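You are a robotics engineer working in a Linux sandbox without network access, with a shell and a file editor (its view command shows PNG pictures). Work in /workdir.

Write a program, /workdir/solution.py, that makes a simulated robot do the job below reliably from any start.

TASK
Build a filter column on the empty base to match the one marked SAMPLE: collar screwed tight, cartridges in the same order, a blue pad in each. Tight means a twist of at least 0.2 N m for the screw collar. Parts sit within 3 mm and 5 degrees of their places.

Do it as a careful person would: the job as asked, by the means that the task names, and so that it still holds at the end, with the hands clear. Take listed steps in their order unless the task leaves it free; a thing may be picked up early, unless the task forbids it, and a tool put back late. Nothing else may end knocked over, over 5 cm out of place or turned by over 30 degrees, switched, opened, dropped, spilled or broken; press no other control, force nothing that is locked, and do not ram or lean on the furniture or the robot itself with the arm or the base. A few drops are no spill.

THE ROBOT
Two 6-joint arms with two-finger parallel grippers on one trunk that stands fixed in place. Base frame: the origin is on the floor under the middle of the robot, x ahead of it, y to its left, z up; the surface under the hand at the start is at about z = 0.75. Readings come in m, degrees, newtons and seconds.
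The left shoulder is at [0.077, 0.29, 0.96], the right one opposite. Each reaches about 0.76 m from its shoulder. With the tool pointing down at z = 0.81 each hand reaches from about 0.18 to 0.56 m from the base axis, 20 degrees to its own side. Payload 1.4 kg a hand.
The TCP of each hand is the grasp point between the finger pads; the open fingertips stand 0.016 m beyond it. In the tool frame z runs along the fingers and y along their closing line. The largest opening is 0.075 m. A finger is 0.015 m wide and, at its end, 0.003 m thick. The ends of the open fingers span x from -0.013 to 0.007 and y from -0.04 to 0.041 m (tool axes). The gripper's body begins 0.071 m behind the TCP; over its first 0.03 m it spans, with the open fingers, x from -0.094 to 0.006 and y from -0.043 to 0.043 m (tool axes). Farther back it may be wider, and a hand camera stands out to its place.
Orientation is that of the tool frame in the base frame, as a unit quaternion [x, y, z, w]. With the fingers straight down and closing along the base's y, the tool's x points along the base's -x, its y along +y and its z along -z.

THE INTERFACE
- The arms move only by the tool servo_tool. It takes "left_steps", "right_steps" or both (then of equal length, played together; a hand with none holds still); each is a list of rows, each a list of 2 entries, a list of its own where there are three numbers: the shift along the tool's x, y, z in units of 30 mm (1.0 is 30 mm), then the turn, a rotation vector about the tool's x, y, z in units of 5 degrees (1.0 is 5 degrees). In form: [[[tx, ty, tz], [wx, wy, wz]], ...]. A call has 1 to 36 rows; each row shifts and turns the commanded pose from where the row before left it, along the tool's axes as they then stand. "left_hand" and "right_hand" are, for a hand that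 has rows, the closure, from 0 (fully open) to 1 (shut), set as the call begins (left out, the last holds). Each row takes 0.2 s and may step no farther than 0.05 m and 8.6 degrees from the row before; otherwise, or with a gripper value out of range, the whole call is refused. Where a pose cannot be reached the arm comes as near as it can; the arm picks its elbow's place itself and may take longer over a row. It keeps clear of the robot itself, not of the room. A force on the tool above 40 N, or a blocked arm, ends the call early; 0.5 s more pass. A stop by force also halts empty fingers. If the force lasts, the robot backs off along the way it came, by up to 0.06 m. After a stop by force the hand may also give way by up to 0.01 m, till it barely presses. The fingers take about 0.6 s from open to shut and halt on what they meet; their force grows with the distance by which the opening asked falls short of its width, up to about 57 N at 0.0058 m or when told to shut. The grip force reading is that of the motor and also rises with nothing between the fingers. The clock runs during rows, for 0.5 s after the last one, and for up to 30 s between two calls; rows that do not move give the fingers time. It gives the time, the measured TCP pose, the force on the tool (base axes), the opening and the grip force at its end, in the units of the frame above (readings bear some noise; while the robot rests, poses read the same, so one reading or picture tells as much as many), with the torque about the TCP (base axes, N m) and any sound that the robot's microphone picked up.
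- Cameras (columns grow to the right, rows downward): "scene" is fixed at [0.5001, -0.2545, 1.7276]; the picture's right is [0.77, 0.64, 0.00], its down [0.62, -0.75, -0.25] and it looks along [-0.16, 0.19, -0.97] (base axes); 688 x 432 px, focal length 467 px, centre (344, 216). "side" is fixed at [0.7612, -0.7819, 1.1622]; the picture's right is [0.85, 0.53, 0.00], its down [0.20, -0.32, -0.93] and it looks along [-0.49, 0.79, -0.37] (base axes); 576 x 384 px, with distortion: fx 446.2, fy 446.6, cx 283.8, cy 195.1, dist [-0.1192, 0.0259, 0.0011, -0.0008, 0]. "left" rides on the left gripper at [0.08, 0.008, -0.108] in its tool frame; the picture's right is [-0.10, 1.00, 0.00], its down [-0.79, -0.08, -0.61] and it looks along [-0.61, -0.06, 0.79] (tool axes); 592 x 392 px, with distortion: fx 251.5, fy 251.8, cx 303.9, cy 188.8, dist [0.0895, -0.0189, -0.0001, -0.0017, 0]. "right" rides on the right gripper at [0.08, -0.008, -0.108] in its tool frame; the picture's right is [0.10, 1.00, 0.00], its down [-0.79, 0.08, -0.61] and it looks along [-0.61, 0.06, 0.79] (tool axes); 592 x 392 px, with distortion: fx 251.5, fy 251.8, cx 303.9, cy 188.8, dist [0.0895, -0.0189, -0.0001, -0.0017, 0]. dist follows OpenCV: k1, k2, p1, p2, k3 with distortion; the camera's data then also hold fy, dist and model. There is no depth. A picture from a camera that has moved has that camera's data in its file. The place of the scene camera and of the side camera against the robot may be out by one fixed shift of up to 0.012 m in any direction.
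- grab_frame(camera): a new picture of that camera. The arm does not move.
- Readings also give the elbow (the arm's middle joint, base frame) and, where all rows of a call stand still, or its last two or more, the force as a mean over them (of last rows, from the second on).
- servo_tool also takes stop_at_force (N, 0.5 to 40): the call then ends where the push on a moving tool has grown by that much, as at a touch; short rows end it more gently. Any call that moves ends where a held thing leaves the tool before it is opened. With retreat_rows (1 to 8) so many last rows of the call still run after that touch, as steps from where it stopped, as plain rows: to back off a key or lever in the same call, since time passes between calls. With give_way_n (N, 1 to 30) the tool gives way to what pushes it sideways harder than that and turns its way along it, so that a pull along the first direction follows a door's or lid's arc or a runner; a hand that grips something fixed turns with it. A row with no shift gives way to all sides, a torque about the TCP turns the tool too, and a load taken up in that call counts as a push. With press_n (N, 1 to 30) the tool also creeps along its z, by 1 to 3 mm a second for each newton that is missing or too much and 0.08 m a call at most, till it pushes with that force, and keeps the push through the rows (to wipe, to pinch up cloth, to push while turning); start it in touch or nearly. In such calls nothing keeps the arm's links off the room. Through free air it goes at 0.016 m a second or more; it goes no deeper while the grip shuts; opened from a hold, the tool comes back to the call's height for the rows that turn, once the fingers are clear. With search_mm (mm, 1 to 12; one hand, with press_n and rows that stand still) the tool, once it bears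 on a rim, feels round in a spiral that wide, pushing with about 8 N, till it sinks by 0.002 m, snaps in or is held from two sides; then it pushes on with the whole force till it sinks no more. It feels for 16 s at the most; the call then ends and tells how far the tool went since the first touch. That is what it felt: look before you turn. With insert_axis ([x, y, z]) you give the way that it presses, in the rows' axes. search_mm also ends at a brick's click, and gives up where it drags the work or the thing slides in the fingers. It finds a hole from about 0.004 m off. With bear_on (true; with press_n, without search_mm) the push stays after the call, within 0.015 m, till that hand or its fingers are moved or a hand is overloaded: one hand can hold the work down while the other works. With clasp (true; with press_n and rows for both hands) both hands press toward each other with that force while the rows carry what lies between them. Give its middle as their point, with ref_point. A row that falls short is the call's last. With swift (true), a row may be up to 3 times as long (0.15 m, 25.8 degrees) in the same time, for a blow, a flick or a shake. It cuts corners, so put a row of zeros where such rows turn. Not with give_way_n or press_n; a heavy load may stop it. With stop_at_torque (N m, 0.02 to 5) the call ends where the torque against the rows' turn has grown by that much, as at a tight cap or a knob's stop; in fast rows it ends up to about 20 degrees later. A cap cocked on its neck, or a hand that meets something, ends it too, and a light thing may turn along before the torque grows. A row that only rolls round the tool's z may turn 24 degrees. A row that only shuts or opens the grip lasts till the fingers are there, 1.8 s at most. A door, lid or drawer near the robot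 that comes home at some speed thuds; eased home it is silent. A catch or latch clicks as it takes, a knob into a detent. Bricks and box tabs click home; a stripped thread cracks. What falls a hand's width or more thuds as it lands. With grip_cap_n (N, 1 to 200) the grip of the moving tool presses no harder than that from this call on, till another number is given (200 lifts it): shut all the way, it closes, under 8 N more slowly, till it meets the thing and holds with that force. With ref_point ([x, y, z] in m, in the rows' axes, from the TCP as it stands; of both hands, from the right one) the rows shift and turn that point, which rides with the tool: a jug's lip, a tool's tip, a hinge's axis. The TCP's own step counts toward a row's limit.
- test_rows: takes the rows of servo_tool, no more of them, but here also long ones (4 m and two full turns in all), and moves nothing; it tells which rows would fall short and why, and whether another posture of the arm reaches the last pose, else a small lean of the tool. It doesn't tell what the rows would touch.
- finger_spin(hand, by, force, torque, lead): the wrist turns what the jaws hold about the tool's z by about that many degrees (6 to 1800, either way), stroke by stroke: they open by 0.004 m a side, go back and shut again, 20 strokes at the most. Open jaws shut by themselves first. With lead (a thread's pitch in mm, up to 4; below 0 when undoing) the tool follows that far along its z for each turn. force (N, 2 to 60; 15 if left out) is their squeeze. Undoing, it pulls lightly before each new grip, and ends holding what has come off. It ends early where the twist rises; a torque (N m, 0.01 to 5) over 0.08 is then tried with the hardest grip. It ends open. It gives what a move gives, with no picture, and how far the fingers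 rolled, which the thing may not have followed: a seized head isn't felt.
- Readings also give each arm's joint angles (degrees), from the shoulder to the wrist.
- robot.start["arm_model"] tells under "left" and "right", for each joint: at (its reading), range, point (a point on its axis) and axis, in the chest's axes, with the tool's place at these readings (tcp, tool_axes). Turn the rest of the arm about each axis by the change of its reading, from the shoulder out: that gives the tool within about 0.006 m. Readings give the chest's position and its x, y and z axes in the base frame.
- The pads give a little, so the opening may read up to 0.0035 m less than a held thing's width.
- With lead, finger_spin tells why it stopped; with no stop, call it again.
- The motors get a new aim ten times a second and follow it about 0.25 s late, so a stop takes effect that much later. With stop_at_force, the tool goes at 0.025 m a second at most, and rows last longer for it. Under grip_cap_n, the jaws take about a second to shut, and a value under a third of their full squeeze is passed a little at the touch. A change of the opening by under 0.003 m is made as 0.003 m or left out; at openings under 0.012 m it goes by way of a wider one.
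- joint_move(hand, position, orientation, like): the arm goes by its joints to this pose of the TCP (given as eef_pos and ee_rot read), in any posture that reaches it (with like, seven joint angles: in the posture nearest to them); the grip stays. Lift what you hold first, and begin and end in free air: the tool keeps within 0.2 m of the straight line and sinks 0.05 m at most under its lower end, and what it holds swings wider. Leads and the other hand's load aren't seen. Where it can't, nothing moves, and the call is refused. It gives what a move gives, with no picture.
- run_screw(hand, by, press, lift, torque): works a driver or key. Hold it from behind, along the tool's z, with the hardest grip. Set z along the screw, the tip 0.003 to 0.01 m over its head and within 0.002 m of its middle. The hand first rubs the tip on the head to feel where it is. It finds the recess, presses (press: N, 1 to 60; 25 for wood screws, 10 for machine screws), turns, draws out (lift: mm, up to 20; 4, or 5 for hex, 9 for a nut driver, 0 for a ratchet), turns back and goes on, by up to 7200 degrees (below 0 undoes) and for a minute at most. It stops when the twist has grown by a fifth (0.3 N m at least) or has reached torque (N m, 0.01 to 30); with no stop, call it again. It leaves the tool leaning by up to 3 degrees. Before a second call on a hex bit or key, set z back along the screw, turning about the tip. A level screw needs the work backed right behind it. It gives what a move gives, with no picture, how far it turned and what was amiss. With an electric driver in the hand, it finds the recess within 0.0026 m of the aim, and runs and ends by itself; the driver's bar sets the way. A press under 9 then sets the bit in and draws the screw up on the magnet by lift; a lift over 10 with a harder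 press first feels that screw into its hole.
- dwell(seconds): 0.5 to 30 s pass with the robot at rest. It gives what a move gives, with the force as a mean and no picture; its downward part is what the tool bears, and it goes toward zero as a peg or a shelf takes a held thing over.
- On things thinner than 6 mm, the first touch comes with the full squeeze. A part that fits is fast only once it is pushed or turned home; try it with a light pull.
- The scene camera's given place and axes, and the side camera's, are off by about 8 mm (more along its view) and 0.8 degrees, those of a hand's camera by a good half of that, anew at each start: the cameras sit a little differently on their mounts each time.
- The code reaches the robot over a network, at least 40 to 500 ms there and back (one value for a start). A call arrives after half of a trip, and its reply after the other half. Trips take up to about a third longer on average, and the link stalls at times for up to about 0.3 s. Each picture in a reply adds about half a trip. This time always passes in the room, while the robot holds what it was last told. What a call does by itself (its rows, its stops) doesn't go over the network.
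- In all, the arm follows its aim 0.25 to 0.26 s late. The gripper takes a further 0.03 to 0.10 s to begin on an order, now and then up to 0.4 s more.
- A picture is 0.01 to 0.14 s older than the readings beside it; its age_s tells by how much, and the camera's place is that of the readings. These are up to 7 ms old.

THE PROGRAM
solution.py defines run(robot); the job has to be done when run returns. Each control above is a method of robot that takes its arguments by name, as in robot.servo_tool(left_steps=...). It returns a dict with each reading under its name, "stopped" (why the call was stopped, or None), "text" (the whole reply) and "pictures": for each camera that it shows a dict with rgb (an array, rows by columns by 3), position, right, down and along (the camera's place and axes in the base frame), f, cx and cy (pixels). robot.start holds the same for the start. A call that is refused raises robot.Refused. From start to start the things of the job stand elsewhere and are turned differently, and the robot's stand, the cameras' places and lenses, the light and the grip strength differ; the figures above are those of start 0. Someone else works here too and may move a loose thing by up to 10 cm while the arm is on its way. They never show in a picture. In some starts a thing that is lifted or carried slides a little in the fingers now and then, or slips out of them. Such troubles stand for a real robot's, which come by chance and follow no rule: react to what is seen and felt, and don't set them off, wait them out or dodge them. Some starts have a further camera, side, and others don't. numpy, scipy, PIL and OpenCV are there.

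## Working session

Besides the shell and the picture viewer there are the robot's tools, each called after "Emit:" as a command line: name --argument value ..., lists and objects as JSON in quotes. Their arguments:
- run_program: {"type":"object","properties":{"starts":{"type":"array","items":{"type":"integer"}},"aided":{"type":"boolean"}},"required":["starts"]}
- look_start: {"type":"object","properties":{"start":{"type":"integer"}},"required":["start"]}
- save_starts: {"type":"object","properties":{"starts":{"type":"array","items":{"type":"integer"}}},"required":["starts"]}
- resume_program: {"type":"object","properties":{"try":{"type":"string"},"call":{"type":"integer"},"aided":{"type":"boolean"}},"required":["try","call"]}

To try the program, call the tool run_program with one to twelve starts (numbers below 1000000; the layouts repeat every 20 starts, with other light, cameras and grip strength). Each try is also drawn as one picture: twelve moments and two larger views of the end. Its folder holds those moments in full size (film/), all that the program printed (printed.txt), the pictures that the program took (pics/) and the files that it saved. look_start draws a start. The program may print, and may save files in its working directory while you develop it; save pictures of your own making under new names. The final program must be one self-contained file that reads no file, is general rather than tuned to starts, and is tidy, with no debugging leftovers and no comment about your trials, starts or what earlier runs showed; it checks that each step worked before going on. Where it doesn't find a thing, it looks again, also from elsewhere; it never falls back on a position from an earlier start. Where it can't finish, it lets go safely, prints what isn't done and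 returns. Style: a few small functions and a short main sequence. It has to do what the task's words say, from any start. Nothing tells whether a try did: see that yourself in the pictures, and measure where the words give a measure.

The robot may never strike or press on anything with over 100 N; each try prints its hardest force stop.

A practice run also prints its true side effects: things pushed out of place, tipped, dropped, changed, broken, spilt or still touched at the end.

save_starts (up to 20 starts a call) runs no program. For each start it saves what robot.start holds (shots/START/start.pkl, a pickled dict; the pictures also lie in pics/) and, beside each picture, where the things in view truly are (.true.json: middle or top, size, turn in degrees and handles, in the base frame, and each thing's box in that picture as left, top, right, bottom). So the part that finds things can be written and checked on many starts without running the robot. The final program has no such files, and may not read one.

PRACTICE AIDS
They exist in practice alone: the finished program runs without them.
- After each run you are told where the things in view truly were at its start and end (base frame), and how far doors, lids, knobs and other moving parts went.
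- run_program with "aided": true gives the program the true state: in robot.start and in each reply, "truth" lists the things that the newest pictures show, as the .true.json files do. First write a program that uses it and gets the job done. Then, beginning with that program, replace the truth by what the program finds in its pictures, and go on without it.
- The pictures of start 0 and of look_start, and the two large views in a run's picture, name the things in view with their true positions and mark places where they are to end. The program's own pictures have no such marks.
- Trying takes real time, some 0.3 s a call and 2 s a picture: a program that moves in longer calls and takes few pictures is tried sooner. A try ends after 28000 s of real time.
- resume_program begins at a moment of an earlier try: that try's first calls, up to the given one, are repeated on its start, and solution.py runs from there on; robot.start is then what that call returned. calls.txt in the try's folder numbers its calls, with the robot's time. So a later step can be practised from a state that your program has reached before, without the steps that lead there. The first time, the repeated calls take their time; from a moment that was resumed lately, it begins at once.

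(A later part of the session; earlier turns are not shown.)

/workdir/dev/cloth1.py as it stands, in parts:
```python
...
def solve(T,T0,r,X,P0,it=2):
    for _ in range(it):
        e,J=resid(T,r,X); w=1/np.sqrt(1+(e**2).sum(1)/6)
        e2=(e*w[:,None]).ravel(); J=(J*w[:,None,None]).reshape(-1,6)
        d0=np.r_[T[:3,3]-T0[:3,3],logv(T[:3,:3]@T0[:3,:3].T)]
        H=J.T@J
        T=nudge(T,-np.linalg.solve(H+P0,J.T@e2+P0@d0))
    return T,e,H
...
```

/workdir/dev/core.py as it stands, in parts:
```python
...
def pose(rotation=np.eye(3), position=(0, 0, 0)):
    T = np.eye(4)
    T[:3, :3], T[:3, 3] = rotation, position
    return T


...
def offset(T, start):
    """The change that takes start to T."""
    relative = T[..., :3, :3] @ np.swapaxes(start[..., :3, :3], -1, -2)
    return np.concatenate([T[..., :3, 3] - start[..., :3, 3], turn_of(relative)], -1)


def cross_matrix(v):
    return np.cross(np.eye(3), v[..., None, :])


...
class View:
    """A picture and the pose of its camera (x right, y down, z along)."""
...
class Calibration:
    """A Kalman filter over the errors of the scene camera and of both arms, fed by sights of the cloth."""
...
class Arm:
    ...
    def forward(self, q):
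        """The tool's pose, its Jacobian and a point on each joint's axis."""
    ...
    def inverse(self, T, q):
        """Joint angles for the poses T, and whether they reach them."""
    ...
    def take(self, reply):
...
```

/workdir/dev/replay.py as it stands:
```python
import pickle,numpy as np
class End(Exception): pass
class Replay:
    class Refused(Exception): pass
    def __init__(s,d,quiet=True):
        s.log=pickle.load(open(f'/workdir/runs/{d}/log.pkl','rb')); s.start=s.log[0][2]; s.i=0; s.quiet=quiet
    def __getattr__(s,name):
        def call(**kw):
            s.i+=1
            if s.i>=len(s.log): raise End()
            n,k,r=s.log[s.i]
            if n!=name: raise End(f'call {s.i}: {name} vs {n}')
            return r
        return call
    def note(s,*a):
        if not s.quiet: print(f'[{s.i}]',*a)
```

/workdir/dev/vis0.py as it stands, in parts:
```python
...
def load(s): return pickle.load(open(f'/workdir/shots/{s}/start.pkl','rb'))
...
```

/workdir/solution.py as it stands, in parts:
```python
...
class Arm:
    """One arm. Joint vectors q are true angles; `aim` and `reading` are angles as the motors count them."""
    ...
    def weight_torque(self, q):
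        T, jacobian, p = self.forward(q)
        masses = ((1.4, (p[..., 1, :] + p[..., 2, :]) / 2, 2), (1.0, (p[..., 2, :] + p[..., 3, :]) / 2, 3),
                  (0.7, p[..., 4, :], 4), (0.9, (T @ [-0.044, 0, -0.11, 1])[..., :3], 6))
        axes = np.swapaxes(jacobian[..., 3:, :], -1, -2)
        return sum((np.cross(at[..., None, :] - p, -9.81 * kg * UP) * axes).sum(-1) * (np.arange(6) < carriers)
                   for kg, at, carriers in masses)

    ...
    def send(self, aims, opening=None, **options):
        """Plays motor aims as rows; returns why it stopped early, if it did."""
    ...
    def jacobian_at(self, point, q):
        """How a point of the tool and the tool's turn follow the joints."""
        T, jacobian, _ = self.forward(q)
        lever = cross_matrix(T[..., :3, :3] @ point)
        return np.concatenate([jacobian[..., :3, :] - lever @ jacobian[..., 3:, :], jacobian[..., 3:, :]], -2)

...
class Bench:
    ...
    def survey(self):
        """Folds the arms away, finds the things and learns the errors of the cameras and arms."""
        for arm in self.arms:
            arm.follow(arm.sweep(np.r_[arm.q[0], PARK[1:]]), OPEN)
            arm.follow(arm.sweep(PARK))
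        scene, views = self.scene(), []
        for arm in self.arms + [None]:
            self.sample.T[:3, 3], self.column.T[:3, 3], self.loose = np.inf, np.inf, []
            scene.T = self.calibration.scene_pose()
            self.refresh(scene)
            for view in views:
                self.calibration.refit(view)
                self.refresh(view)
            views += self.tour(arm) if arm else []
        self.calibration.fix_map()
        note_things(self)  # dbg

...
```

```bash
cd /workdir/runs/017_start0; grep -vE '\]    (d|band|turn) ' notes.txt | cut -c1-170 | tail -n +151 | grep -vE "hold|top" | head -40; awk -F'[][]' '$2>=44 && $2<=66' notes.txt | grep '   d ' | cut -c1-60 | paste - - - ; grep turn notes.txt | tail -14 | cut -c1-100
```

```text
[471]  confirm cartridge white white True [np.float64(1.11)] [ 1.14 -0.23  0.  ]
[473]  over 0.91 [-0.05 -0.09  0.  ] [-5.73 -0.27 -1.99]
[482]  at [-2.43 -0.36 -0.85] [-0.39 -1.48 -0.42]
[484]  gripped 0.99 [ 0.21 -0.86  0.  ] 37.9
[492]  insert (0, 0) [-10.42  -4.08 -12.55] [2.84 1.59] [1.2, -0.3, 3.6]
[496]  sits cartridge 0.31 0.39 [-2.19 -0.49 -4.17] [-1.38 -0.81]
[496] fetch pad None [0.36 0.25 0.75] right cost 1.4 yaw 40 pitch 40.0 False
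[498]  confirm pad None None True [np.float64(2.3)] [-0.39  0.64  0.  ]
[500]  over 2.18 [0.01 0.23 0.  ] [ -5.93  -6.94 -11.21]
[506]  at [-0.23 -0.58 -0.85] [ 0.16 -0.92 -0.45]
[508]  gripped 0.00 [0. 0. 0.] 3.4
[526] Traceback (most recent call last):
  File "solution.py", line 1095, in run
    try: experiment(rec)
         ~~~~~~~~~~^^^^^
  File "solution.py", line 1362, in experiment
    add(bench, PAD)
    ~~~^^^^^^^^^^^^
  File "solution.py", line 1345, in add
    insert(bench, arm)
    ~~~~~~^^^^^^^^^^^^
  File "solution.py", line 1288, in insert
    kind, yaw = arm.held.kind, hover(bench, arm)
                               ~~~~~^^^^^^^^^^^^
  File "solution.py", line 1283, in hover
    raise Trouble("the column cannot be made out")
<run_path>.Trouble: the column cannot be made out

[526] cpu 95
[46]    d 1.4 12.4 0.0 2.28 0	[47]    d 1.3 11.4 4.0 2.1 0	[53]    d 8.4 0.2 0.0 -1.03 4
[55]    d 8.5 0.3 0.0 0.6 5	[56]    d 8.5 0.7 0.0 1.24 5	[60]    d 1.7 0.8 0.0 0.91 8
[61]    d 1.7 1.1 0.1 1.17 8	[62]    d 1.6 1.2 1.9 1.24 8	[63]    d 1.4 1.4 0.5 1.64 8
[64]    d 1.5 1.2 1.9 1.77 8	[65]    d 1.4 0.9 2.8 1.95 8	
[210]    turn 50 0.16 0.02 [-5.49 -2.46 41.31] [4.9, 1.3, 18.4]
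[211]    turn 40 0.13 0.01 [-5.74 -1.79 41.33] [4.2, 2.1, 17.5]
[212]    turn 30 0.10 -0.01 [-5.68 -1.29 41.24] [6.0, 2.0, 17.7]
[213]    turn 20 0.07 -0.05 [-6.5  -0.26 41.22] [6.0, 2.1, 17.6]
[214]    turn 10 0.11 -0.01 [-5.98  0.59 40.84] [-6.4, -2.8, 17.4]
[215]    turn 0 0.12 0.00 [-5.28  0.58 40.72] [-6.7, -3.2, 19.2]
[216]    turn -10 0.06 -0.04 [-5.42  2.25 40.52] [-7.6, -2.9, 18.3]
[224]    turn 50 0.13 -0.01 [-5.44 -2.42 42.74] [4.9, 1.4, 17.8]
[225]    turn 40 0.14 0.02 [-5.81 -1.36 42.64] [6.2, 1.3, 18.2]
[226]    turn 30 0.11 0.00 [-6.14 -0.3  42.67] [6.0, 1.7, 17.8]
[227]    turn 20 0.22 0.10 [-6.79  0.51 42.24] [6.5, 2.6, 17.5]
[228]    turn 10 0.35 0.23 [-6.15  1.07 41.97] [-6.4, -2.9, 17.7]
[229]    turn 0 0.43 0.31 [-5.41  1.29 41.66] [-6.5, -4.3, 18.9]
[230]    turn -10 0.67 0.57 [-5.18  1.9  39.19] [-7.0, -4.5, 19.1]
```

View /workdir/runs/017_start0/film.png

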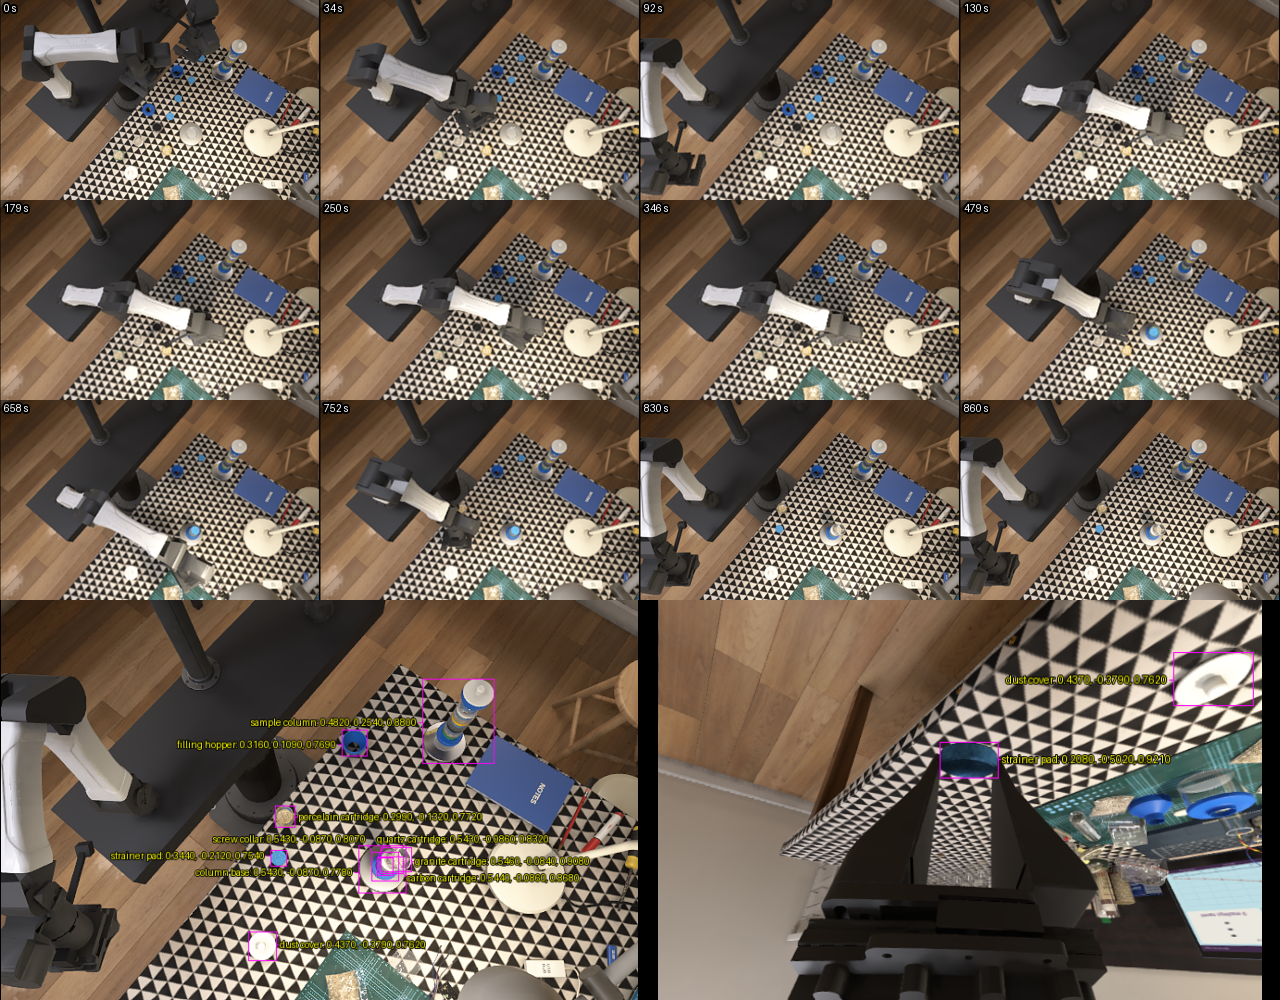

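```bash
cd /workdir/dev; cat > rp.py <<'E'
"""replays a run's own solution.py offline with a hook on Arm.send; saves moves.pkl"""
import sys,pickle,numpy as np
from replay import *
run=sys.argv[1]; src=open(f'/workdir/runs/{run}/solution.py').read(); G={}; exec(src,G)
G['note']=lambda *a:None; G['keep']=lambda *a:None; G['note_things']=lambda *a:None
M=[]; send=G['Arm'].send
def hook(a,aims,opening=None,**o):
    import inspect
    r0,a0=a.reading.copy(),a.aim.copy(); s=send(a,aims,opening,**o)
    M.append(dict(i=a.robot.i,hand=a.name,who=[f.function for f in inspect.stack()[1:5]],aims=np.array(aims),r0=r0,a0=a0,r=a.reading.copy(),tau=a.weight_torque(a.reading),held=a.held and a.held.kind.name,J=a.jacobian_at(np.zeros(3),a.q))); return s
G['Arm'].send=hook
try: G['experiment'](Replay(run))
except Exception as e: print(repr(e))
pickle.dump(M,open(f'/workdir/runs/{run}/moves.pkl','wb'))
E
python3 rp.py 017_start0; cat > an4.py <<'E'
import pickle,sys,numpy as np
np.set_printoptions(precision=2,suppress=True,linewidth=200)
M=sum([pickle.load(open(f'/workdir/runs/{r}/moves.pkl','rb')) for r in sys.argv[1:]],[])
F=[m for m in M if 'follow' in m['who'][:2] and m['hand']=='right']
for j in range(6):
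    for sg in (1,-1):
        rows=[]
        for m in F:
            A=np.vstack([m['a0'],m['aims']])[:,j]; d=np.degrees(A[-1]-A[max(0,len(A)-8)])
            if sg*d>1.5 and sg*np.degrees(m['r'][j]-m['r0'][j])>.5: rows.append((np.degrees(A[-1]-m['r'][j]),m['tau'][j],len(A)))
        rows=np.array(rows); print(j,sg,len(rows),np.percentile(rows[:,0],[5,25,50,75,95]),'tau',np.percentile(rows[:,1],[5,95]),'fit',np.polyfit(rows[:,1],rows[:,0],1) if j in(1,2,3) else '')
for m in F:
    if m['i'] in (44,45,253,255,394,396,487,489): print(m['i'],m['who'][2],len(m['aims']),'lead0',np.degrees(m['a0']-m['r0']),'aim',np.degrees(m['aims'][-1]-m['r0']),'went',np.degrees(m['r']-m['r0']))
E
python3 an4.py 017_start0
```

```text
Trouble('the column cannot be made out')
0 1 21 [0.14 0.25 0.4  0.42 0.52] tau [0. 0.] fit 
0 -1 22 [-0.56 -0.33 -0.13  0.23  0.53] tau [0. 0.] fit 
1 1 36 [1.   1.18 1.55 2.04 2.77] tau [ 6.27 13.5 ] fit [0.16 0.03]
1 -1 30 [-1.69 -1.04 -0.8  -0.58 -0.31] tau [ 4.19 12.65] fit [-0.11  0.  ]
2 1 38 [-0.83 -0.22 -0.03  0.37  1.03] tau [4.51 6.2 ] fit [-0.12  0.72]
2 -1 48 [-5.14 -3.54 -2.54 -2.   -0.51] tau [4.93 6.32] fit [-0.83  2.06]
3 1 39 [0.65 1.34 1.96 2.41 3.19] tau [0.19 1.02] fit [1.02 1.23]
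3 -1 41 [-1.33 -1.03 -0.66 -0.41 -0.04] tau [0.53 1.08] fit [-0.03 -0.7 ]
4 1 17 [0.46 0.61 0.78 0.83 0.93] tau [-0.19 -0.01] fit 
4 -1 22 [-1.17 -0.86 -0.72 -0.6  -0.34] tau [-0.02  0.13] fit 
5 1 17 [0.16 0.34 0.47 0.87 1.08] tau [-0. -0.] fit 
5 -1 31 [-2.   -1.1  -0.92 -0.65 -0.23] tau [-0. -0.] fit 
45 insert 13 lead0 [-0.27  3.28 -3.46  2.43 -0.69 -0.92] aim [-0.4   4.03  6.91 -4.79 -0.91 -1.4 ] went [-0.1   1.75  6.09 -3.87 -0.59 -0.93]
253 move 19 lead0 [ 0.38 -0.64 -2.09  1.69  0.06  0.13] aim [ 35.1   46.02 -84.59  37.17   2.44   3.78] went [ 34.81  43.58 -80.93  37.17   2.96   3.36]
255 insert 8 lead0 [ 0.29  2.44 -3.66 -0.   -0.52  0.43] aim [ 0.73  3.84  3.95 -5.54 -0.49  0.69] went [ 0.4   1.81  4.84 -5.15 -0.11  0.45]
394 insert 6 lead0 [ 0.42  1.91 -1.17 -0.22  0.79  0.34] aim [ 0.59  2.06  5.98 -6.51  1.25  0.29] went [ 0.28  0.26  6.45 -5.73  0.59  0.14]
487 move 25 lead0 [-0.06 -0.84 -2.01  1.5  -0.01 -0.03] aim [  6.52  25.   -75.16  27.86 -31.1  -60.96] went [  6.11  22.95 -71.88  28.13 -30.64 -60.04]
489 insert 7 lead0 [ 0.41  2.05 -3.28 -0.27 -0.46 -0.92] aim [ 0.7   2.33  6.13 -6.5  -0.47 -1.33] went [ 0.38  0.72  6.4  -5.51  0.05 -0.65]
```

```bash
cd /workdir/dev; cat > an5.py <<'E'
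from core import *
from replay import Replay
import pickle,sys
np.set_printoptions(precision=2,suppress=True,linewidth=200)
r=sys.argv[1]; M=pickle.load(open(f'/workdir/runs/{r}/moves.pkl','rb'))
arm=Arm(Replay(r),'right',Calibration())
F=[m for m in M if 'follow' in m['who'][:2] and m['hand']=='right']
rows=[]
for m in F:
    T,J,_=arm.forward(m['r']); B=np.linalg.inv(J)@np.block([[np.eye(3),-cross_matrix(T[:3,3]-arm.tool[:3,3])],[np.zeros((3,3)),np.eye(3)]])
    for j in range(6):
        A=np.vstack([m['a0'],m['aims']])[:,j]; d=np.degrees(A[-1]-A[max(0,len(A)-8)]); sg=np.sign(d)
        if abs(d)>1.5 and sg*np.degrees(m['r'][j]-m['r0'][j])>1 and abs(A[-1]-A[-3])>0 and np.sign(A[-1]-A[-3])==sg:
            e=np.eye(6)[j]; rows.append((j,np.degrees(A[-1]-m['r'][j]),sg*e,sg*e*abs(m['tau'][j]),e*m['tau'][j],np.degrees(B[j])*np.r_[[.001]*3,np.radians([1]*3)],e,m['i'],sg,sg*e*np.degrees(abs(A[-1]-A[-3]))))
y=np.array([r[1] for r in rows]); jj=np.array([r[0] for r in rows])
for cols in ([2],[2,6],[2,3,4],[2,5],[2,3,5],[2,3,4,5],[2,3,4,5,9]):
    X=np.array([np.concatenate([r[c] for c in cols]) for r in rows]); w=np.ones(len(y))
    for _ in range(10):
        p=np.linalg.solve(X.T*w@X+1e-3*np.eye(X.shape[1]),X.T*w@y); e=y-X@p; w=1/(1+(e/.4)**2)
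    print(cols,'rms',np.array([e[jj==j].std() for j in range(6)]),'mad',np.array([1.48*np.median(abs(e[jj==j])) for j in range(6)])); print('    ',*p.reshape(-1,6))
E
python3 an5.py 017_start0
```

```text
[2] rms [0.28 0.55 1.18 0.65 0.21 0.46] mad [0.21 0.57 1.67 0.87 0.19 0.41]
     [0.28 1.15 0.87 1.1  0.72 0.74]
[2, 6] rms [0.27 0.55 1.03 0.59 0.21 0.46] mad [0.18 0.47 0.75 0.49 0.19 0.32]
     [0.24 1.16 1.27 1.43 0.72 0.68] [ 0.1   0.35 -1.28  0.7   0.   -0.18]
[2, 3, 4] rms [0.28 0.33 0.99 0.54 0.2  0.46] mad [0.21 0.29 0.64 0.52 0.19 0.41]
     [ 0.28 -0.01 -0.07  1.    0.63  0.74] [ 0.    0.14  0.24  0.56  1.14 -0.03] [ 0.    0.02 -0.22  0.86 -0.13  0.46]
[2, 5] rms [0.2  0.39 1.07 0.6  0.22 0.43] mad [0.12 0.27 0.6  0.59 0.2  0.29]
     [0.37 1.12 1.02 1.21 0.72 0.72] [ 2.42  0.38  1.89  0.06 -0.19  0.15]
[2, 3, 5] rms [0.2  0.25 1.03 0.54 0.21 0.44] mad [0.12 0.24 0.57 0.46 0.22 0.27]
     [ 0.36  0.32 -0.02  0.5   0.6   0.7 ] [ 0.    0.1   0.2   0.92  1.43 -0.11] [ 2.05  0.29  2.2   0.05 -0.21  0.17]
[2, 3, 4, 5] rms [0.2  0.25 0.99 0.52 0.2  0.43] mad [0.13 0.25 0.55 0.43 0.19 0.28]
     [0.35 0.19 0.13 0.59 0.63 0.71] [ 0.    0.11  0.18  0.84  0.7  -0.1 ] [ 0.   -0.01 -0.07  0.11 -0.62  0.04] [ 1.7   0.27  1.17 -0.01 -0.02  0.15]
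[2, 3, 4, 5, 9] rms [0.2  0.25 0.96 0.5  0.16 0.29] mad [0.14 0.22 0.54 0.4  0.16 0.2 ]
     [0.24 0.08 0.2  0.53 0.53 0.49] [ 0.    0.11  0.15  0.68  1.04 -0.01] [ 0.   -0.01 -0.09  0.13  0.07 -0.  ] [ 1.56  0.36  0.93 -0.05  0.    0.12] [0.11 0.08 0.08 0.09 0.15 0.13]
```

```bash
cd /workdir/dev; cat >> an5.py <<'E'
by={m['i']:m for m in M}; nxt={a['i']:b for a,b in zip(M,M[1:])}
for sg in (1,-1):
  R=sorted([r for r in rows if r[0]==2 and r[8]==sg],key=lambda r:by[r[7]]['r'][2])
  for r in R[::2]:
    m=by[r[7]]; A=np.degrees(m['aims'][:,2]); print(int(sg),r[7],'lag %.2f'%r[1],'q',np.degrees(m['r'])[1:4].round(),'tau',m['tau'][1:4].round(1),'last',np.diff(A)[-3:].round(1),len(A),'others',np.degrees(m['aims'][-1]-m['r'])[[1,3]].round(1))
E
python3 an5.py 017_start0 | tail -n +15
```

```text
1 45 lag 0.82 q [65. 40. 66.] tau [13.5  5.7  0.5] last [0.3 0.3 0.3] 13 others [ 2.3 -0.9]
1 431 lag -0.21 q [42. 56. 54.] tau [11.9  6.2  1. ] last [0.8 0.8 0.8] 7 others [-0.5 -0.4]
1 511 lag 0.22 q [33. 60. 49.] tau [11.   6.3  1.2] last [1.3 0.8 0.3] 23 others [-1.3 -1. ]
1 489 lag -0.27 q [39. 62. 48.] tau [11.6  6.3  1.1] last [0.7 0.7 0.7] 7 others [ 1.6 -1. ]
1 360 lag -0.53 q [41. 67. 45.] tau [11.8  6.2  1. ] last [1.2 1.2 1.2] 7 others [-1.1 -0.5]
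1 376 lag -0.26 q [34. 83. 51.] tau [10.5  5.7  0.6] last [2.9 1.9 0.7] 15 others [-0.8 -0.3]
1 445 lag -0.82 q [30. 89. 70.] tau [9.3 5.  0. ] last [0.9 0.5 0.2] 26 others [-0.7  1.1]
1 343 lag -0.76 q [30. 98. 40.] tau [9.6 5.4 0.6] last [4.4 2.8 1. ] 12 others [-0.8 -0.3]
1 380 lag 0.52 q [ 37. 103.  13.] tau [10.3  5.1  1. ] last [0.3 0.3 0.2] 6 others [ 1.2 -1.2]
1 345 lag 0.17 q [ 32. 113.   9.] tau [9.4 4.9 1. ] last [1.2 0.8 0.3] 12 others [ 1.2 -0.7]
1 320 lag -0.05 q [ 27. 119.  13.] tau [8.6 4.6 0.8] last [0.2 0.2 0.2] 7 others [ 1.3 -0.7]
1 441 lag -0.26 q [  7. 120.  40.] tau [6.5 5.4 0.6] last [3.4 2.2 0.8] 16 others [-0.7 -0.4]
1 18 lag 1.21 q [-10. 124.  50.] tau [4.3 5.8 0.7] last [1.3 0.9 0.3] 20 others [-0.9 -1.6]
1 521 lag 0.48 q [-11. 125.  49.] tau [4.3 5.9 0.7] last [1.9 1.2 0.4] 30 others [-0.7 -0.6]
1 513 lag 0.25 q [-11. 125.  49.] tau [4.2 5.9 0.8] last [1.9 1.2 0.4] 31 others [-0.5 -0.8]
1 525 lag 0.11 q [-11. 125.  49.] tau [4.2 5.9 0.7] last [1.9 1.2 0.4] 30 others [-0.4 -0.6]
1 447 lag -0.21 q [-11. 126.  49.] tau [4.2 5.8 0.7] last [1.3 0.8 0.3] 18 others [-0.2 -0.6]
1 474 lag 0.09 q [ 22. 128.  19.] tau [7.3 4.1 0.5] last [0.2 0.2 0.2] 7 others [ 1.1 -1. ]
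1 241 lag 0.02 q [ 14. 139.   6.] tau [6.3 4.2 0.8] last [0.4 0.4 0.3] 6 others [ 1.2 -1.1]
-1 43 lag -3.46 q [63. 34. 70.] tau [13.4  5.8  0.6] last [-9.6 -7.1 -2.7] 13 others [3.3 2.4]
-1 100 lag -1.52 q [67. 37. 65.] tau [13.6  5.8  0.6] last [-0.8 -0.8] 3 others [1.3 2.2]
-1 233 lag -5.23 q [64. 38. 68.] tau [13.5  5.7  0.6] last [-1.4 -1.5 -1.7] 10 others [1. 3.]
-1 413 lag -3.18 q [61. 41. 66.] tau [13.3  5.8  0.6] last [-0.7 -0.5 -0.2] 25 others [2.3 1. ]
-1 175 lag -3.82 q [64. 41. 62.] tau [13.5  5.8  0.6] last [-1.3 -1.5 -1.9] 16 others [2.7 2.4]
-1 509 lag -1.98 q [69. 42. 34.] tau [14.3  6.3  1.1] last [-0.5 -0.6 -0.7] 9 others [-1.9  2. ]
-1 499 lag -1.96 q [71. 44. 33.] tau [14.3  6.2  1.1] last [-1.9 -1.6 -0.7] 5 others [ 1.7 -1. ]
-1 411 lag -3.22 q [47. 47. 60.] tau [12.3  6.1  1. ] last [-1.6 -1.7 -1.8] 10 others [1.6 2.4]
-1 341 lag -5.00 q [52. 48. 60.] tau [12.7  6.   0.8] last [-1.4 -1.5 -1.6] 10 others [1.1 3.3]
-1 304 lag -3.01 q [48. 53. 56.] tau [12.5  6.1  0.9] last [-0.8 -0.3 -0.1] 13 others [2.3 0.2]
-1 487 lag -3.28 q [38. 56. 54.] tau [11.5  6.2  1.1] last [-0.4 -0.2 -0.1] 25 others [ 2.1 -0.3]
-1 288 lag -4.59 q [49. 59. 50.] tau [12.5  6.   0.9] last [-1.  -1.  -1.1] 10 others [-0.2  3.1]
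-1 314 lag -4.45 q [46. 60. 52.] tau [12.2  6.1  0.9] last [-1.1 -1.1 -1.2] 10 others [0.9 2.7]
-1 523 lag -2.52 q [33. 62. 49.] tau [11.   6.3  1.2] last [-1.1 -0.7 -0.2] 29 others [ 1.8 -0.5]
-1 519 lag -2.94 q [33. 62. 48.] tau [11.   6.3  1.2] last [-1.1 -0.7 -0.2] 29 others [ 1.9 -0. ]
-1 12 lag -1.37 q [30. 77. 43.] tau [10.6  6.2  1. ] last [-1.1 -0.7 -0.2] 18 others [ 1.4 -0.7]
-1 390 lag -2.29 q [ 33. 102.  19.] tau [10.1  5.4  1. ] last [-0.4 -0.4 -0.5] 9 others [-1.3  1.6]
-1 449 lag -2.19 q [  6. 106.  67.] tau [6.4 5.4 0.3] last [-0.8 -0.5 -0.2] 18 others [1.3 1.3]
-1 356 lag -2.39 q [ 28. 113.  12.] tau [9.2 5.1 1. ] last [-0.3 -0.4 -0.4] 9 others [-1.1  2.4]
-1 41 lag -0.94 q [ 17. 125.  24.] tau [7.3 4.8 0.7] last [-0.4 -0.5 -0.5] 9 others [-1.3  0.9]
-1 251 lag -2.09 q [  6. 137.  15.] tau [5.8 4.9 0.9] last [-0.5 -0.6 -0.6] 9 others [-0.6  1.7]
```

```bash
cd /workdir/dev; cat > an6.py <<'E'
from core import *
from replay import Replay
import pickle,sys
np.set_printoptions(precision=2,suppress=True,linewidth=200)
r=sys.argv[1]; M=pickle.load(open(f'/workdir/runs/{r}/moves.pkl','rb')); R=Replay(r); L=R.log
arm=Arm(R,'right',Calibration()); by={m['i']:m for m in M}
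D=[]
for m in M:
    i=m['i']
    if m['hand']=='right' and i+1<len(L) and L[i+1][0]=='grab_frame' and 'right' in L[i+1][2]['pictures']:
        v=View(L[i+1][2]['pictures']['right']); q=arm.inverse(v.given@np.linalg.inv(arm.mount),m['r'])[0]; D.append(np.degrees(q-m['r']))
        if abs(D[-1]).max()>.3: print(i,D[-1])
print(np.std(D,0),len(D)); print([k for k in L[44][2]],L[44][2]['pictures']['right'].get('age_s'))
for i in list(range(230,236))+list(range(337,344))+[43,45,47,48]:
    if i in by: m=by[i]; print(i,m['who'][:3],len(m['aims']),'lag',np.degrees(m['aims'][-1]-m['r']),'went',np.degrees(m['r']-m['r0']),L[i][2]['t'],L[i][2]['right_contact_force'])
print(L[233][2]['text'])
E
python3 an6.py 017_start0
```

```text
14 [ 0.07  0.25 -0.34  0.32  0.   -0.15]
43 [-0.03  0.95 -1.85  0.96  0.   -0.16]
45 [-0.03  0.53 -0.99  0.53  0.09 -0.06]
48 [ 0.03  0.53 -0.98  0.39  0.08  0.04]
66 [-0.03  0.55 -1.06  0.53 -0.   -0.07]
75 [-0.02  0.52 -0.94  0.54  0.04 -0.02]
79 [-0.02  0.58 -1.05  0.55  0.07 -0.03]
86 [ 0.05  0.46 -0.63  0.41  0.09  0.02]
100 [-0.02  0.57 -1.07  0.59 -0.04 -0.03]
124 [-0.05  0.51 -0.9   0.59 -0.11 -0.57]
143 [-0.05  0.65 -1.37  0.88 -0.14 -0.65]
160 [-0.02  0.58 -1.01  0.6  -0.04 -0.24]
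175 [-0.07  0.46 -0.98  0.49 -0.13 -0.62]
190 [-0.04  0.48 -1.09  0.68 -0.06 -0.4 ]
205 [-0.05  0.41 -0.78  0.56 -0.16 -0.66]
219 [-0.04  0.5  -0.89  0.55  0.02 -0.36]
304 [-0.02  0.29 -0.35  0.05  0.04 -0.1 ]
314 [-0.01  0.13 -0.35  0.27 -0.   -0.05]
343 [-0.01 -0.01  0.06 -0.54  0.04  0.18]
413 [-0.02  0.25 -0.54  0.04 -0.    0.01]
470 [ 0.24 -0.11  0.13  0.05  0.06  0.43]
499 [-0.04  0.19 -0.41  0.07  0.08 -0.08]
509 [-0.05  0.25 -0.46  0.36 -0.   -0.08]
[0.06 0.2  0.38 0.25 0.05 0.16] 100
['stopped', 'text', 'taken', 'pictures'] 0.027
230 ['insist', 'press', 'tighten'] 3 lag [-0.02  8.96  0.8   4.19  1.13  3.85] went [ 0.27  1.31 -2.1   2.19  2.83  9.69] 354.6 [-7.0, -4.5, 19.1]
231 ['insist', 'relax', 'let_go'] 5 lag [-0.01  0.83 -1.2   1.28  0.19  0.02] went [ 0.01 -0.83  1.2  -1.28 -0.19 -0.02] 356.2 [12.1, 5.5, 2.7]
232 ['grip', 'let_go', 'add'] 3 lag [-0.03  0.82 -1.81  1.28  0.15  0.04] went [ 0.02  0.    0.61 -0.    0.04 -0.02] 357.6 [5.2, 2.4, 0.0]
233 ['insist', 'follow', 'let_go'] 10 lag [-0.03  1.03 -5.23  3.02  0.22 -0.  ] went [-0.09  0.59 -8.33  9.58  0.01 -0.02] 360.2 [-5.5, -1.8, -3.1]
235 ['insist', 'follow', 'move'] 19 lag [-0.13 -0.37  0.27 -1.03  0.78 -0.07] went [-29.88 -62.79  87.2  -26.57   1.72   2.91] 366.3 [5.2, 0.9, 0.8]
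337 ['insist', 'lift', 'descend'] 2 lag [-0.01  2.23 -0.19  0.11  0.   -0.  ] went [ 0.01 -0.09  0.19 -0.11 -0.    0.  ] 498.6 [4.2, 1.4, 6.3]
338 ['insist', 'lift', 'descend'] 2 lag [ 0.03  2.49 -0.24  0.26 -0.02 -0.04] went [-0.03 -0.1   0.24 -0.26  0.02  0.04] 499.6 [7.7, 3.5, 9.4]
339 ['insist', 'relax', 'let_go'] 3 lag [ 0.05  0.11 -0.09  0.1   0.05  0.02] went [-0.05 -0.11  0.09 -0.1  -0.05 -0.02] 500.8 [10.3, 5.6, 4.0]
340 ['grip', 'let_go', 'add'] 3 lag [ 0.06  0.14 -0.86  0.19  0.08  0.01] went [-0.01 -0.03  0.77 -0.09 -0.03  0.01] 502.2 [9.5, 4.4, 1.5]
341 ['insist', 'follow', 'let_go'] 10 lag [ 0.05  1.06 -5.    3.25  0.14  0.03] went [ 0.06  0.65 -8.19  8.28  0.04 -0.02] 504.8 [-4.9, -2.1, -3.2]
343 ['insist', 'follow', 'move'] 12 lag [ 0.4  -0.78 -0.76 -0.29  0.87  0.94] went [  9.74 -21.81  49.8  -20.     8.97  27.85] 509.4 [7.0, 3.7, -0.3]
43 ['insist', 'follow', 'move'] 13 lag [-0.27  3.28 -3.46  2.43 -0.69 -0.92] went [-10.77  46.04 -91.07  46.14  -5.52 -19.78] 118.7 [-11.1, -4.1, -0.1]
45 ['insist', 'follow', 'insert'] 13 lag [-0.3   2.28  0.82 -0.91 -0.32 -0.47] went [-0.1   1.75  6.09 -3.87 -0.59 -0.93] 122.8 [-2.7, 0.0, 5.2]
47 ['insist', 'lift', 'descend'] 2 lag [-0.02  2.1   0.87 -0.43  0.04  0.04] went [ 0.02  0.46 -0.87  0.43 -0.04 -0.04] 124.7 [-13.8, -5.7, 3.2]
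48 ['insist', 'follow', 'insert'] 4 lag [ 0.07 -1.42 -0.37 -1.22  0.74  0.51] went [-0.02  0.26 -1.83 -0.32  0.29  0.42] 126.1 [-1.8, -0.7, -2.9]
t: 360.2
left_eef_pos: [0.2287, 0.4996, 0.926]
left_ee_rot: [-0.405, 0.898, 0.075, 0.154]
left_contact_force: [-0.2, -0.7, 0.2]
left_torque: [-0.03, -0.01, -0.05]
left_finger_gap: 0.075
left_finger_force: 0.0
left_joint angles: [-49.5, -9.8, 0.0, 125.7, 44.4, 90.2, -1.0]
left_elbow: [0.0438, 0.2812, 1.2201]
right_eef_pos: [0.5317, -0.0933, 0.8346]
right_ee_rot: [0.068, 0.99, -0.035, 0.116]
right_contact_force: [-5.5, -1.8, -3.1]
right_torque: [0.04, -0.05, -0.03]
right_finger_gap: 0.075
right_finger_force: 0.2
right_joint angles: [24.2, 64.5, 0.0, 38.1, 67.6, 99.7, 31.3]
right_elbow: [0.295, -0.194, 1.0741]
right joints allow a turn about the tool's z of: [80.0, -150.0]
chest position: [0.0001, -0.0, 0.9599]
chest axes: [[1.0, 0.0, 0.0], [0.0, 1.0, 0.0], [0.0, 0.0, 1.0]]
```

```bash
cd /workdir/dev; cat > an7.py <<'E'
from core import *
from replay import Replay
import pickle,sys
np.set_printoptions(precision=2,suppress=True,linewidth=200)
r=sys.argv[1]; R=Replay(r); L=R.log
arm=Arm(R,'right',Calibration()); print(R.start['arm_model']['right'])
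S=[l[2] for l in L if 'right_ee_rot' in l[2]]
q=np.radians([s['right_joint angles'] for s in S]); print(np.degrees(np.ptp(q[:,2]))); q=q[:,arm.JOINTS]
T=np.array([pose(Rotation.from_quat(s['right_ee_rot']).as_matrix(),s['right_eef_pos']) for s in S])
F,J,_=arm.forward(q); e=offset(T,F)*np.r_[[1000]*3,[57.3]*3]
print(e.mean(0),e.std(0),abs(e).max(0))
for k in np.argsort(q[:,2])[::22]: print(np.degrees(q[k]).round(),e[k])
E
python3 an7.py 017_start0
```

```text
{'at': [40.99, 10.74, 0.0, 83.85, 85.19, 89.47, 40.45], 'range': [[-148.0, 173.0], [-88.0, 118.0], [0.0, 0.0], [2.0, 175.0], [-88.0, 88.0], [2.0, 178.0], [-118.0, 118.0]], 'point': [[0.06, -0.3, -0.0409], [0.0751, -0.2869, 0.0], [0.0751, -0.2869, 0.0], [0.1122, -0.2546, 0.2594], [0.3002, -0.0913, 0.2996], [0.3302, -0.0652, 0.2258], [0.3003, -0.0908, 0.1903]], 'axis': [[0.0, 0.0, 1.0], [-0.6559, 0.7548, 0.0], [0.0, 0.0, 0.0], [-0.6559, 0.7548, 0.0], [-0.6559, 0.7548, 0.0], [-0.7548, -0.6559, -0.004], [-0.0031, 0.0096, -0.9999]], 'slides': [False, False, False, False, False, False, False], 'tcp': [0.2559, -0.0899, 0.0594], 'tool_axes': [[-1.0, -0.0095, 0.003], [-0.0095, 0.9999, 0.0097], [-0.0031, 0.0096, -0.9999]]}
0.0
[-0.08  0.08  0.13 -0.    0.    0.  ] [0.25 0.29 0.29 0.06 0.07 0.06] [0.82 0.86 0.93 0.16 0.2  0.17]
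[ 22.  63.  34.  70.  79. -34.] [-0.29  0.21 -0.06  0.12  0.04 -0.04]
[ 22.  66.  37.  65.  79. -34.] [ 0.34 -0.21  0.36  0.01 -0.04 -0.02]
[ 22.  66.  38.  65.  78. -34.] [ 0.33  0.18  0.46 -0.   -0.1  -0.03]
[ 23.  64.  41.  62.  80. -34.] [-0.09 -0.26 -0.21  0.    0.01 -0.02]
[ 23.  64.  42.  61.  82. -25.] [-0.44 -0.11  0.2  -0.07  0.02 -0.1 ]
[ 63.  72.  43.  29. 105.  20.] [-0.21  0.32  0.46  0.03 -0.03  0.09]
[ 23.  64.  45.  58.  82. -26.] [-0.08  0.6   0.07  0.01 -0.02  0.03]
[24. 63. 47. 57. 97. 22.] [ 0.36 -0.31  0.28 -0.05 -0.1   0.01]
[ 23.  62.  49.  55.  85. -16.] [ 0.08  0.43  0.33  0.08 -0.09  0.07]
[23. 52. 55. 52. 92.  5.] [-0.07  0.06  0.26  0.12 -0.04  0.02]
[24. 42. 58. 52. 92.  5.] [-0.03  0.11 -0.18 -0.06 -0.02 -0.02]
[24. 51. 62. 46. 92.  5.] [ 0.38 -0.12  0.85  0.03 -0.06 -0.04]
[24. 39. 64. 47. 93.  4.] [-0.27  0.36 -0.28 -0.06  0.07 -0.07]
[ 53.  56.  70.  31. 102.  23.] [-0.57 -0.16 -0.28 -0.07 -0.01 -0.03]
[42. 42. 96. 18. 92.  4.] [-0.26  0.48  0.34 -0.03 -0.01  0.06]
[ -1.   6. 106.  67.  89.   1.] [ 0.38 -0.02  0.47 -0.04 -0.15 -0.04]
[ 18.   9. 120.  40.  92.   9.] [-0.33 -0.16 -0.25 -0.11  0.09  0.04]
[-51. -11. 126.  48.  90.   0.] [-0.05  0.17  0.32  0.    0.03 -0.13]
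[ 18.  23. 129.  16. 123.  65.] [-0.5  -0.21  0.3  -0.1   0.03  0.02]
```

```bash
cd /workdir/dev; cat > an8.py <<'E'
from core import *
from replay import Replay
import pickle,sys
np.set_printoptions(precision=2,suppress=True,linewidth=200)
r=sys.argv[1]; R=Replay(r); L=R.log
arm=Arm(R,'right',Calibration()); D=[]
for i in range(1,len(L)-1):
    if L[i][0]=='servo_tool' and L[i+1][0]=='grab_frame' and 'right' in L[i+1][2]['pictures']:
        s=L[i][2]; T=pose(Rotation.from_quat(s['right_ee_rot']).as_matrix(),s['right_eef_pos']); v=View(L[i+1][2]['pictures']['right'])
        m=np.linalg.inv(T)@v.given; arm.take(s); D.append(np.r_[i,np.degrees(arm.reading[2]),offset(m,arm.mount)*np.r_[[1000]*3,[57.3]*3],np.degrees(arm.inverse(T,arm.reading)[0]-arm.reading)[1:4]])
D=np.array(D); print(np.median(D,0),1.48*np.median(abs(D-np.median(D,0)),0)); print(D[np.argsort(D[:,1])][:44:3])
print(L[44][2]['pictures']['right']['position'],L[44][2]['pictures']['right']['right'],L[44][2]['text'][:300], L[43][2].keys())
E
python3 an8.py 017_start0
```

```text
[330.    62.02  -0.17  -0.39   0.29   0.     0.02  -0.03  -0.    -0.     0.  ] [155.4   31.04   0.28   0.36   0.33   0.06   0.08   0.07   0.05   0.1    0.09]
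[[ 43.    33.81  -1.06  -1.35   0.06  -0.     0.11  -0.15  -0.15   0.31  -0.19]
 [100.    36.72  -0.39  -0.58   0.36  -0.07   0.03   0.     0.06  -0.13   0.09]
 [ 75.    37.67  -0.21  -0.64   0.23  -0.06   0.11   0.01   0.02  -0.04   0.01]
 [143.    40.42  -0.86  -2.1   -0.29  -0.22   0.05  -0.53  -0.09   0.18  -0.1 ]
 [413.    41.18  -0.84   0.95   0.21  -0.13  -0.17   0.11  -0.01   0.02  -0.04]
 [219.    42.41  -0.35  -1.7    0.12  -0.11   0.16  -0.34  -0.12   0.25  -0.18]
 [499.    44.    -0.93   0.12   0.7    0.1   -0.16   0.02  -0.1    0.18  -0.11]
 [411.    47.2    0.02  -0.43  -0.16   0.05   0.16  -0.03  -0.05   0.1   -0.07]
 [497.    49.08   0.28  -0.95   0.86   0.03   0.14  -0.09   0.     0.    -0.01]
 [392.    50.92  -0.07  -0.3    0.47   0.06  -0.04  -0.03  -0.01   0.     0.03]
 [495.    53.92   0.33  -0.43   0.05   0.     0.13  -0.05   0.04  -0.09   0.09]
 [431.    56.43  -0.26  -0.23   0.56   0.1   -0.12  -0.02  -0.     0.02  -0.01]
 [399.    57.22  -0.26  -0.69   0.45  -0.03   0.05  -0.07  -0.06   0.09  -0.03]
 [374.    59.61   0.27  -0.41  -0.18   0.05   0.18  -0.05   0.01  -0.04   0.05]
 [275.    60.59  -0.01  -0.74   0.31   0.04   0.08  -0.    -0.04   0.08  -0.07]]
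[ 0.49 -0.19  0.94] [-0.89  0.45  0.  ] taken dict_keys(['stopped', 'text', 't', 'left_eef_pos', 'left_ee_rot', 'left_contact_force', 'left_torque', 'left_finger_gap', 'left_finger_force', 'left_joint angles', 'left_elbow', 'right_eef_pos', 'right_ee_rot', 'right_contact_force', 'right_torque', 'right_finger_gap', 'right_finger_force', 'right_joint angles', 'right_elbow', "right joints allow a turn about the tool's z of", 'chest position', 'chest axes', 'pictures'])
```

```bash
cd /workdir/runs/017_start0; grep -E '\]    d | at | insert' notes.txt | awk '{ if ($2=="d") printf "%s/%s/%s/k%s ", $3,$4,$6,$7; else print "=>",$2 }' | cut -c1-230 | head -44
```

```text
11.6/0.6/1.03/k1 8.3/0.3/1.14/k1 3.9/0.4/1.06/k1 2.0/0.3/1.14/k1 1.4/1.1/1.31/k1 -1.3/1.2/1.09/k1 => at
1.4/12.4/2.28/k0 1.3/11.4/2.1/k0 => insert
8.4/0.2/-1.03/k4 8.5/0.3/0.6/k5 8.5/0.7/1.24/k5 1.7/0.8/0.91/k8 1.7/1.1/1.17/k8 1.6/1.2/1.24/k8 1.4/1.4/1.64/k8 1.5/1.2/1.77/k8 1.4/0.9/1.95/k8 => insert
1.0/4.8/-1.57/k0 0.8/0.7/1.37/k3 0.7/1.3/1.71/k3 0.9/1.3/1.71/k3 0.6/1.7/1.8/k3 => insert
0.9/1.3/-1.39/k0 1.3/3.8/0.74/k0 1.3/2.3/0.86/k0 => insert
3.8/0.6/-0.95/k2 1.2/0.7/1.14/k3 1.3/1.3/1.0/k3 => insert
5.3/0.4/0.55/k4 6.9/0.5/0.84/k4 5.8/0.2/0.94/k4 0.9/0.9/2.12/k9 => insert
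1.2/3.1/1.3/k0 0.5/5.0/1.87/k0 -2.5/4.9/2.08/k0 -4.4/3.8/2.22/k0 -4.6/3.9/2.38/k0 -4.6/3.2/2.0/k0 -4.7/3.4/2.3/k0 -4.9/4.0/2.8/k0 -4.8/3.5/2.6/k0 -4.9/4.0/2.66/k0 -4.8/4.1/2.89/k0 -4.8/4.0/2.86/k0 -4.6/3.9/2.61/k0 => insert
2.8/0.9/1.27/k2 2.8/0.9/1.45/k2 2.7/0.8/1.63/k2 2.1/0.7/2.01/k2 -1.3/0.6/1.86/k2 7.5/1.0/2.11/k2 0.4/0.6/2.3/k3 -1.7/1.0/1.82/k2 -1.7/0.9/1.83/k2 -2.0/1.6/2.38/k2 -3.5/3.0/3.24/k1 -1.9/2.7/2.71/k1 7.2/0.4/0.86/k3 5.2/0.4/1.13/k4 0
-0.6/1.9/2.06/k1 -4.0/0.4/2.42/k1 => insert
1.0/4.3/1.72/k0 0.7/5.8/2.06/k0 0.4/5.8/2.39/k0 0.4/5.7/2.66/k0 => insert
0.8/6.3/1.96/k0 0.4/6.7/2.39/k0 0.2/6.7/2.65/k0 => insert
1.0/2.9/1.99/k0 0.7/3.2/2.41/k0 => insert
1.0/4.6/1.98/k0 0.5/5.1/2.4/k0 0.4/4.9/2.64/k0 => insert
0.8/4.4/1.83/k0 -1.8/2.4/2.26/k0 -6.7/2.8/2.33/k0 -6.7/3.2/2.55/k0 -6.9/2.9/2.73/k0 -7.0/2.6/2.89/k0 -7.0/1.6/3.05/k0 -7.1/1.5/3.2/k0 -7.2/2.4/3.36/k0 -7.3/1.7/3.51/k0 => insert
8.3/0.9/1.27/k2 4.9/0.9/1.54/k2 1.6/2.1/1.69/k2 -0.8/2.7/1.74/k2 => at
0.6/5.6/-1.41/k0 -0.2/4.5/0.75/k0 -0.7/4.9/0.96/k0 -1.0/4.8/1.13/k0 -1.6/5.3/1.35/k0 => insert
6.4/0.7/0.96/k3 5.3/0.8/1.25/k3 1.2/0.8/1.12/k3 -0.9/2.4/1.27/k3 => at
-4.4/1.3/1.7/k1 -7.3/1.6/1.98/k1 -7.4/1.2/2.23/k1 -7.6/1.8/2.49/k1 => insert
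10.5/0.7/1.06/k1 7.2/1.0/1.19/k1 4.1/0.9/1.15/k2 1.5/0.7/1.29/k2 -0.7/0.1/1.18/k2 => at
0.1/6.3/-1.12/k0 -0.4/5.4/0.79/k0 -0.7/5.1/0.91/k0 -0.5/5.1/1.11/k0 -0.5/5.2/1.3/k0 -0.9/4.3/1.47/k0 -0.9/4.4/1.66/k0 -0.9/4.4/1.82/k0 -1.1/3.7/2.06/k0 -1.2/3.2/2.38/k0 -1.3/3.1/2.46/k0 => insert
11.8/1.0/1.08/k3 9.2/0.9/1.3/k3 3.8/0.6/1.18/k3 2.2/0.3/1.35/k3 0.6/0.9/1.46/k3 => at
0.7/7.4/1.8/k0 0.3/5.6/2.12/k0 0.3/5.2/2.39/k0 0.1/4.9/2.63/k0 => insert
0.5/4.6/1.85/k0 0.3/5.3/2.27/k0 -0.1/5.0/2.53/k0 => insert
-1.1/3.8/1.64/k0 -5.7/4.3/1.98/k0 -7.2/2.5/2.08/k0 -7.3/1.9/2.22/k0 -7.2/1.5/2.41/k0 => insert
11.6/0.8/-1.54/k1 11.0/0.7/0.97/k1 8.0/0.8/1.4/k1 6.4/0.9/1.67/k2 1.3/2.1/1.86/k2 -0.8/2.0/1.82/k2 => at
-2.0/0.7/-0.4/k4 => insert
8.3/0.8/0.81/k3 4.1/1.1/1.01/k5 2.5/0.4/1.35/k5 -0.8/1.1/1.2/k5 => at
0.2/6.1/1.62/k0 -6.1/8.1/1.95/k0 -12.6/9.8/1.76/k0 => insert
7.4/0.5/1.62/k3 -0.7/0.4/1.75/k4 => at
=> arm)
=> "solution.py",
```

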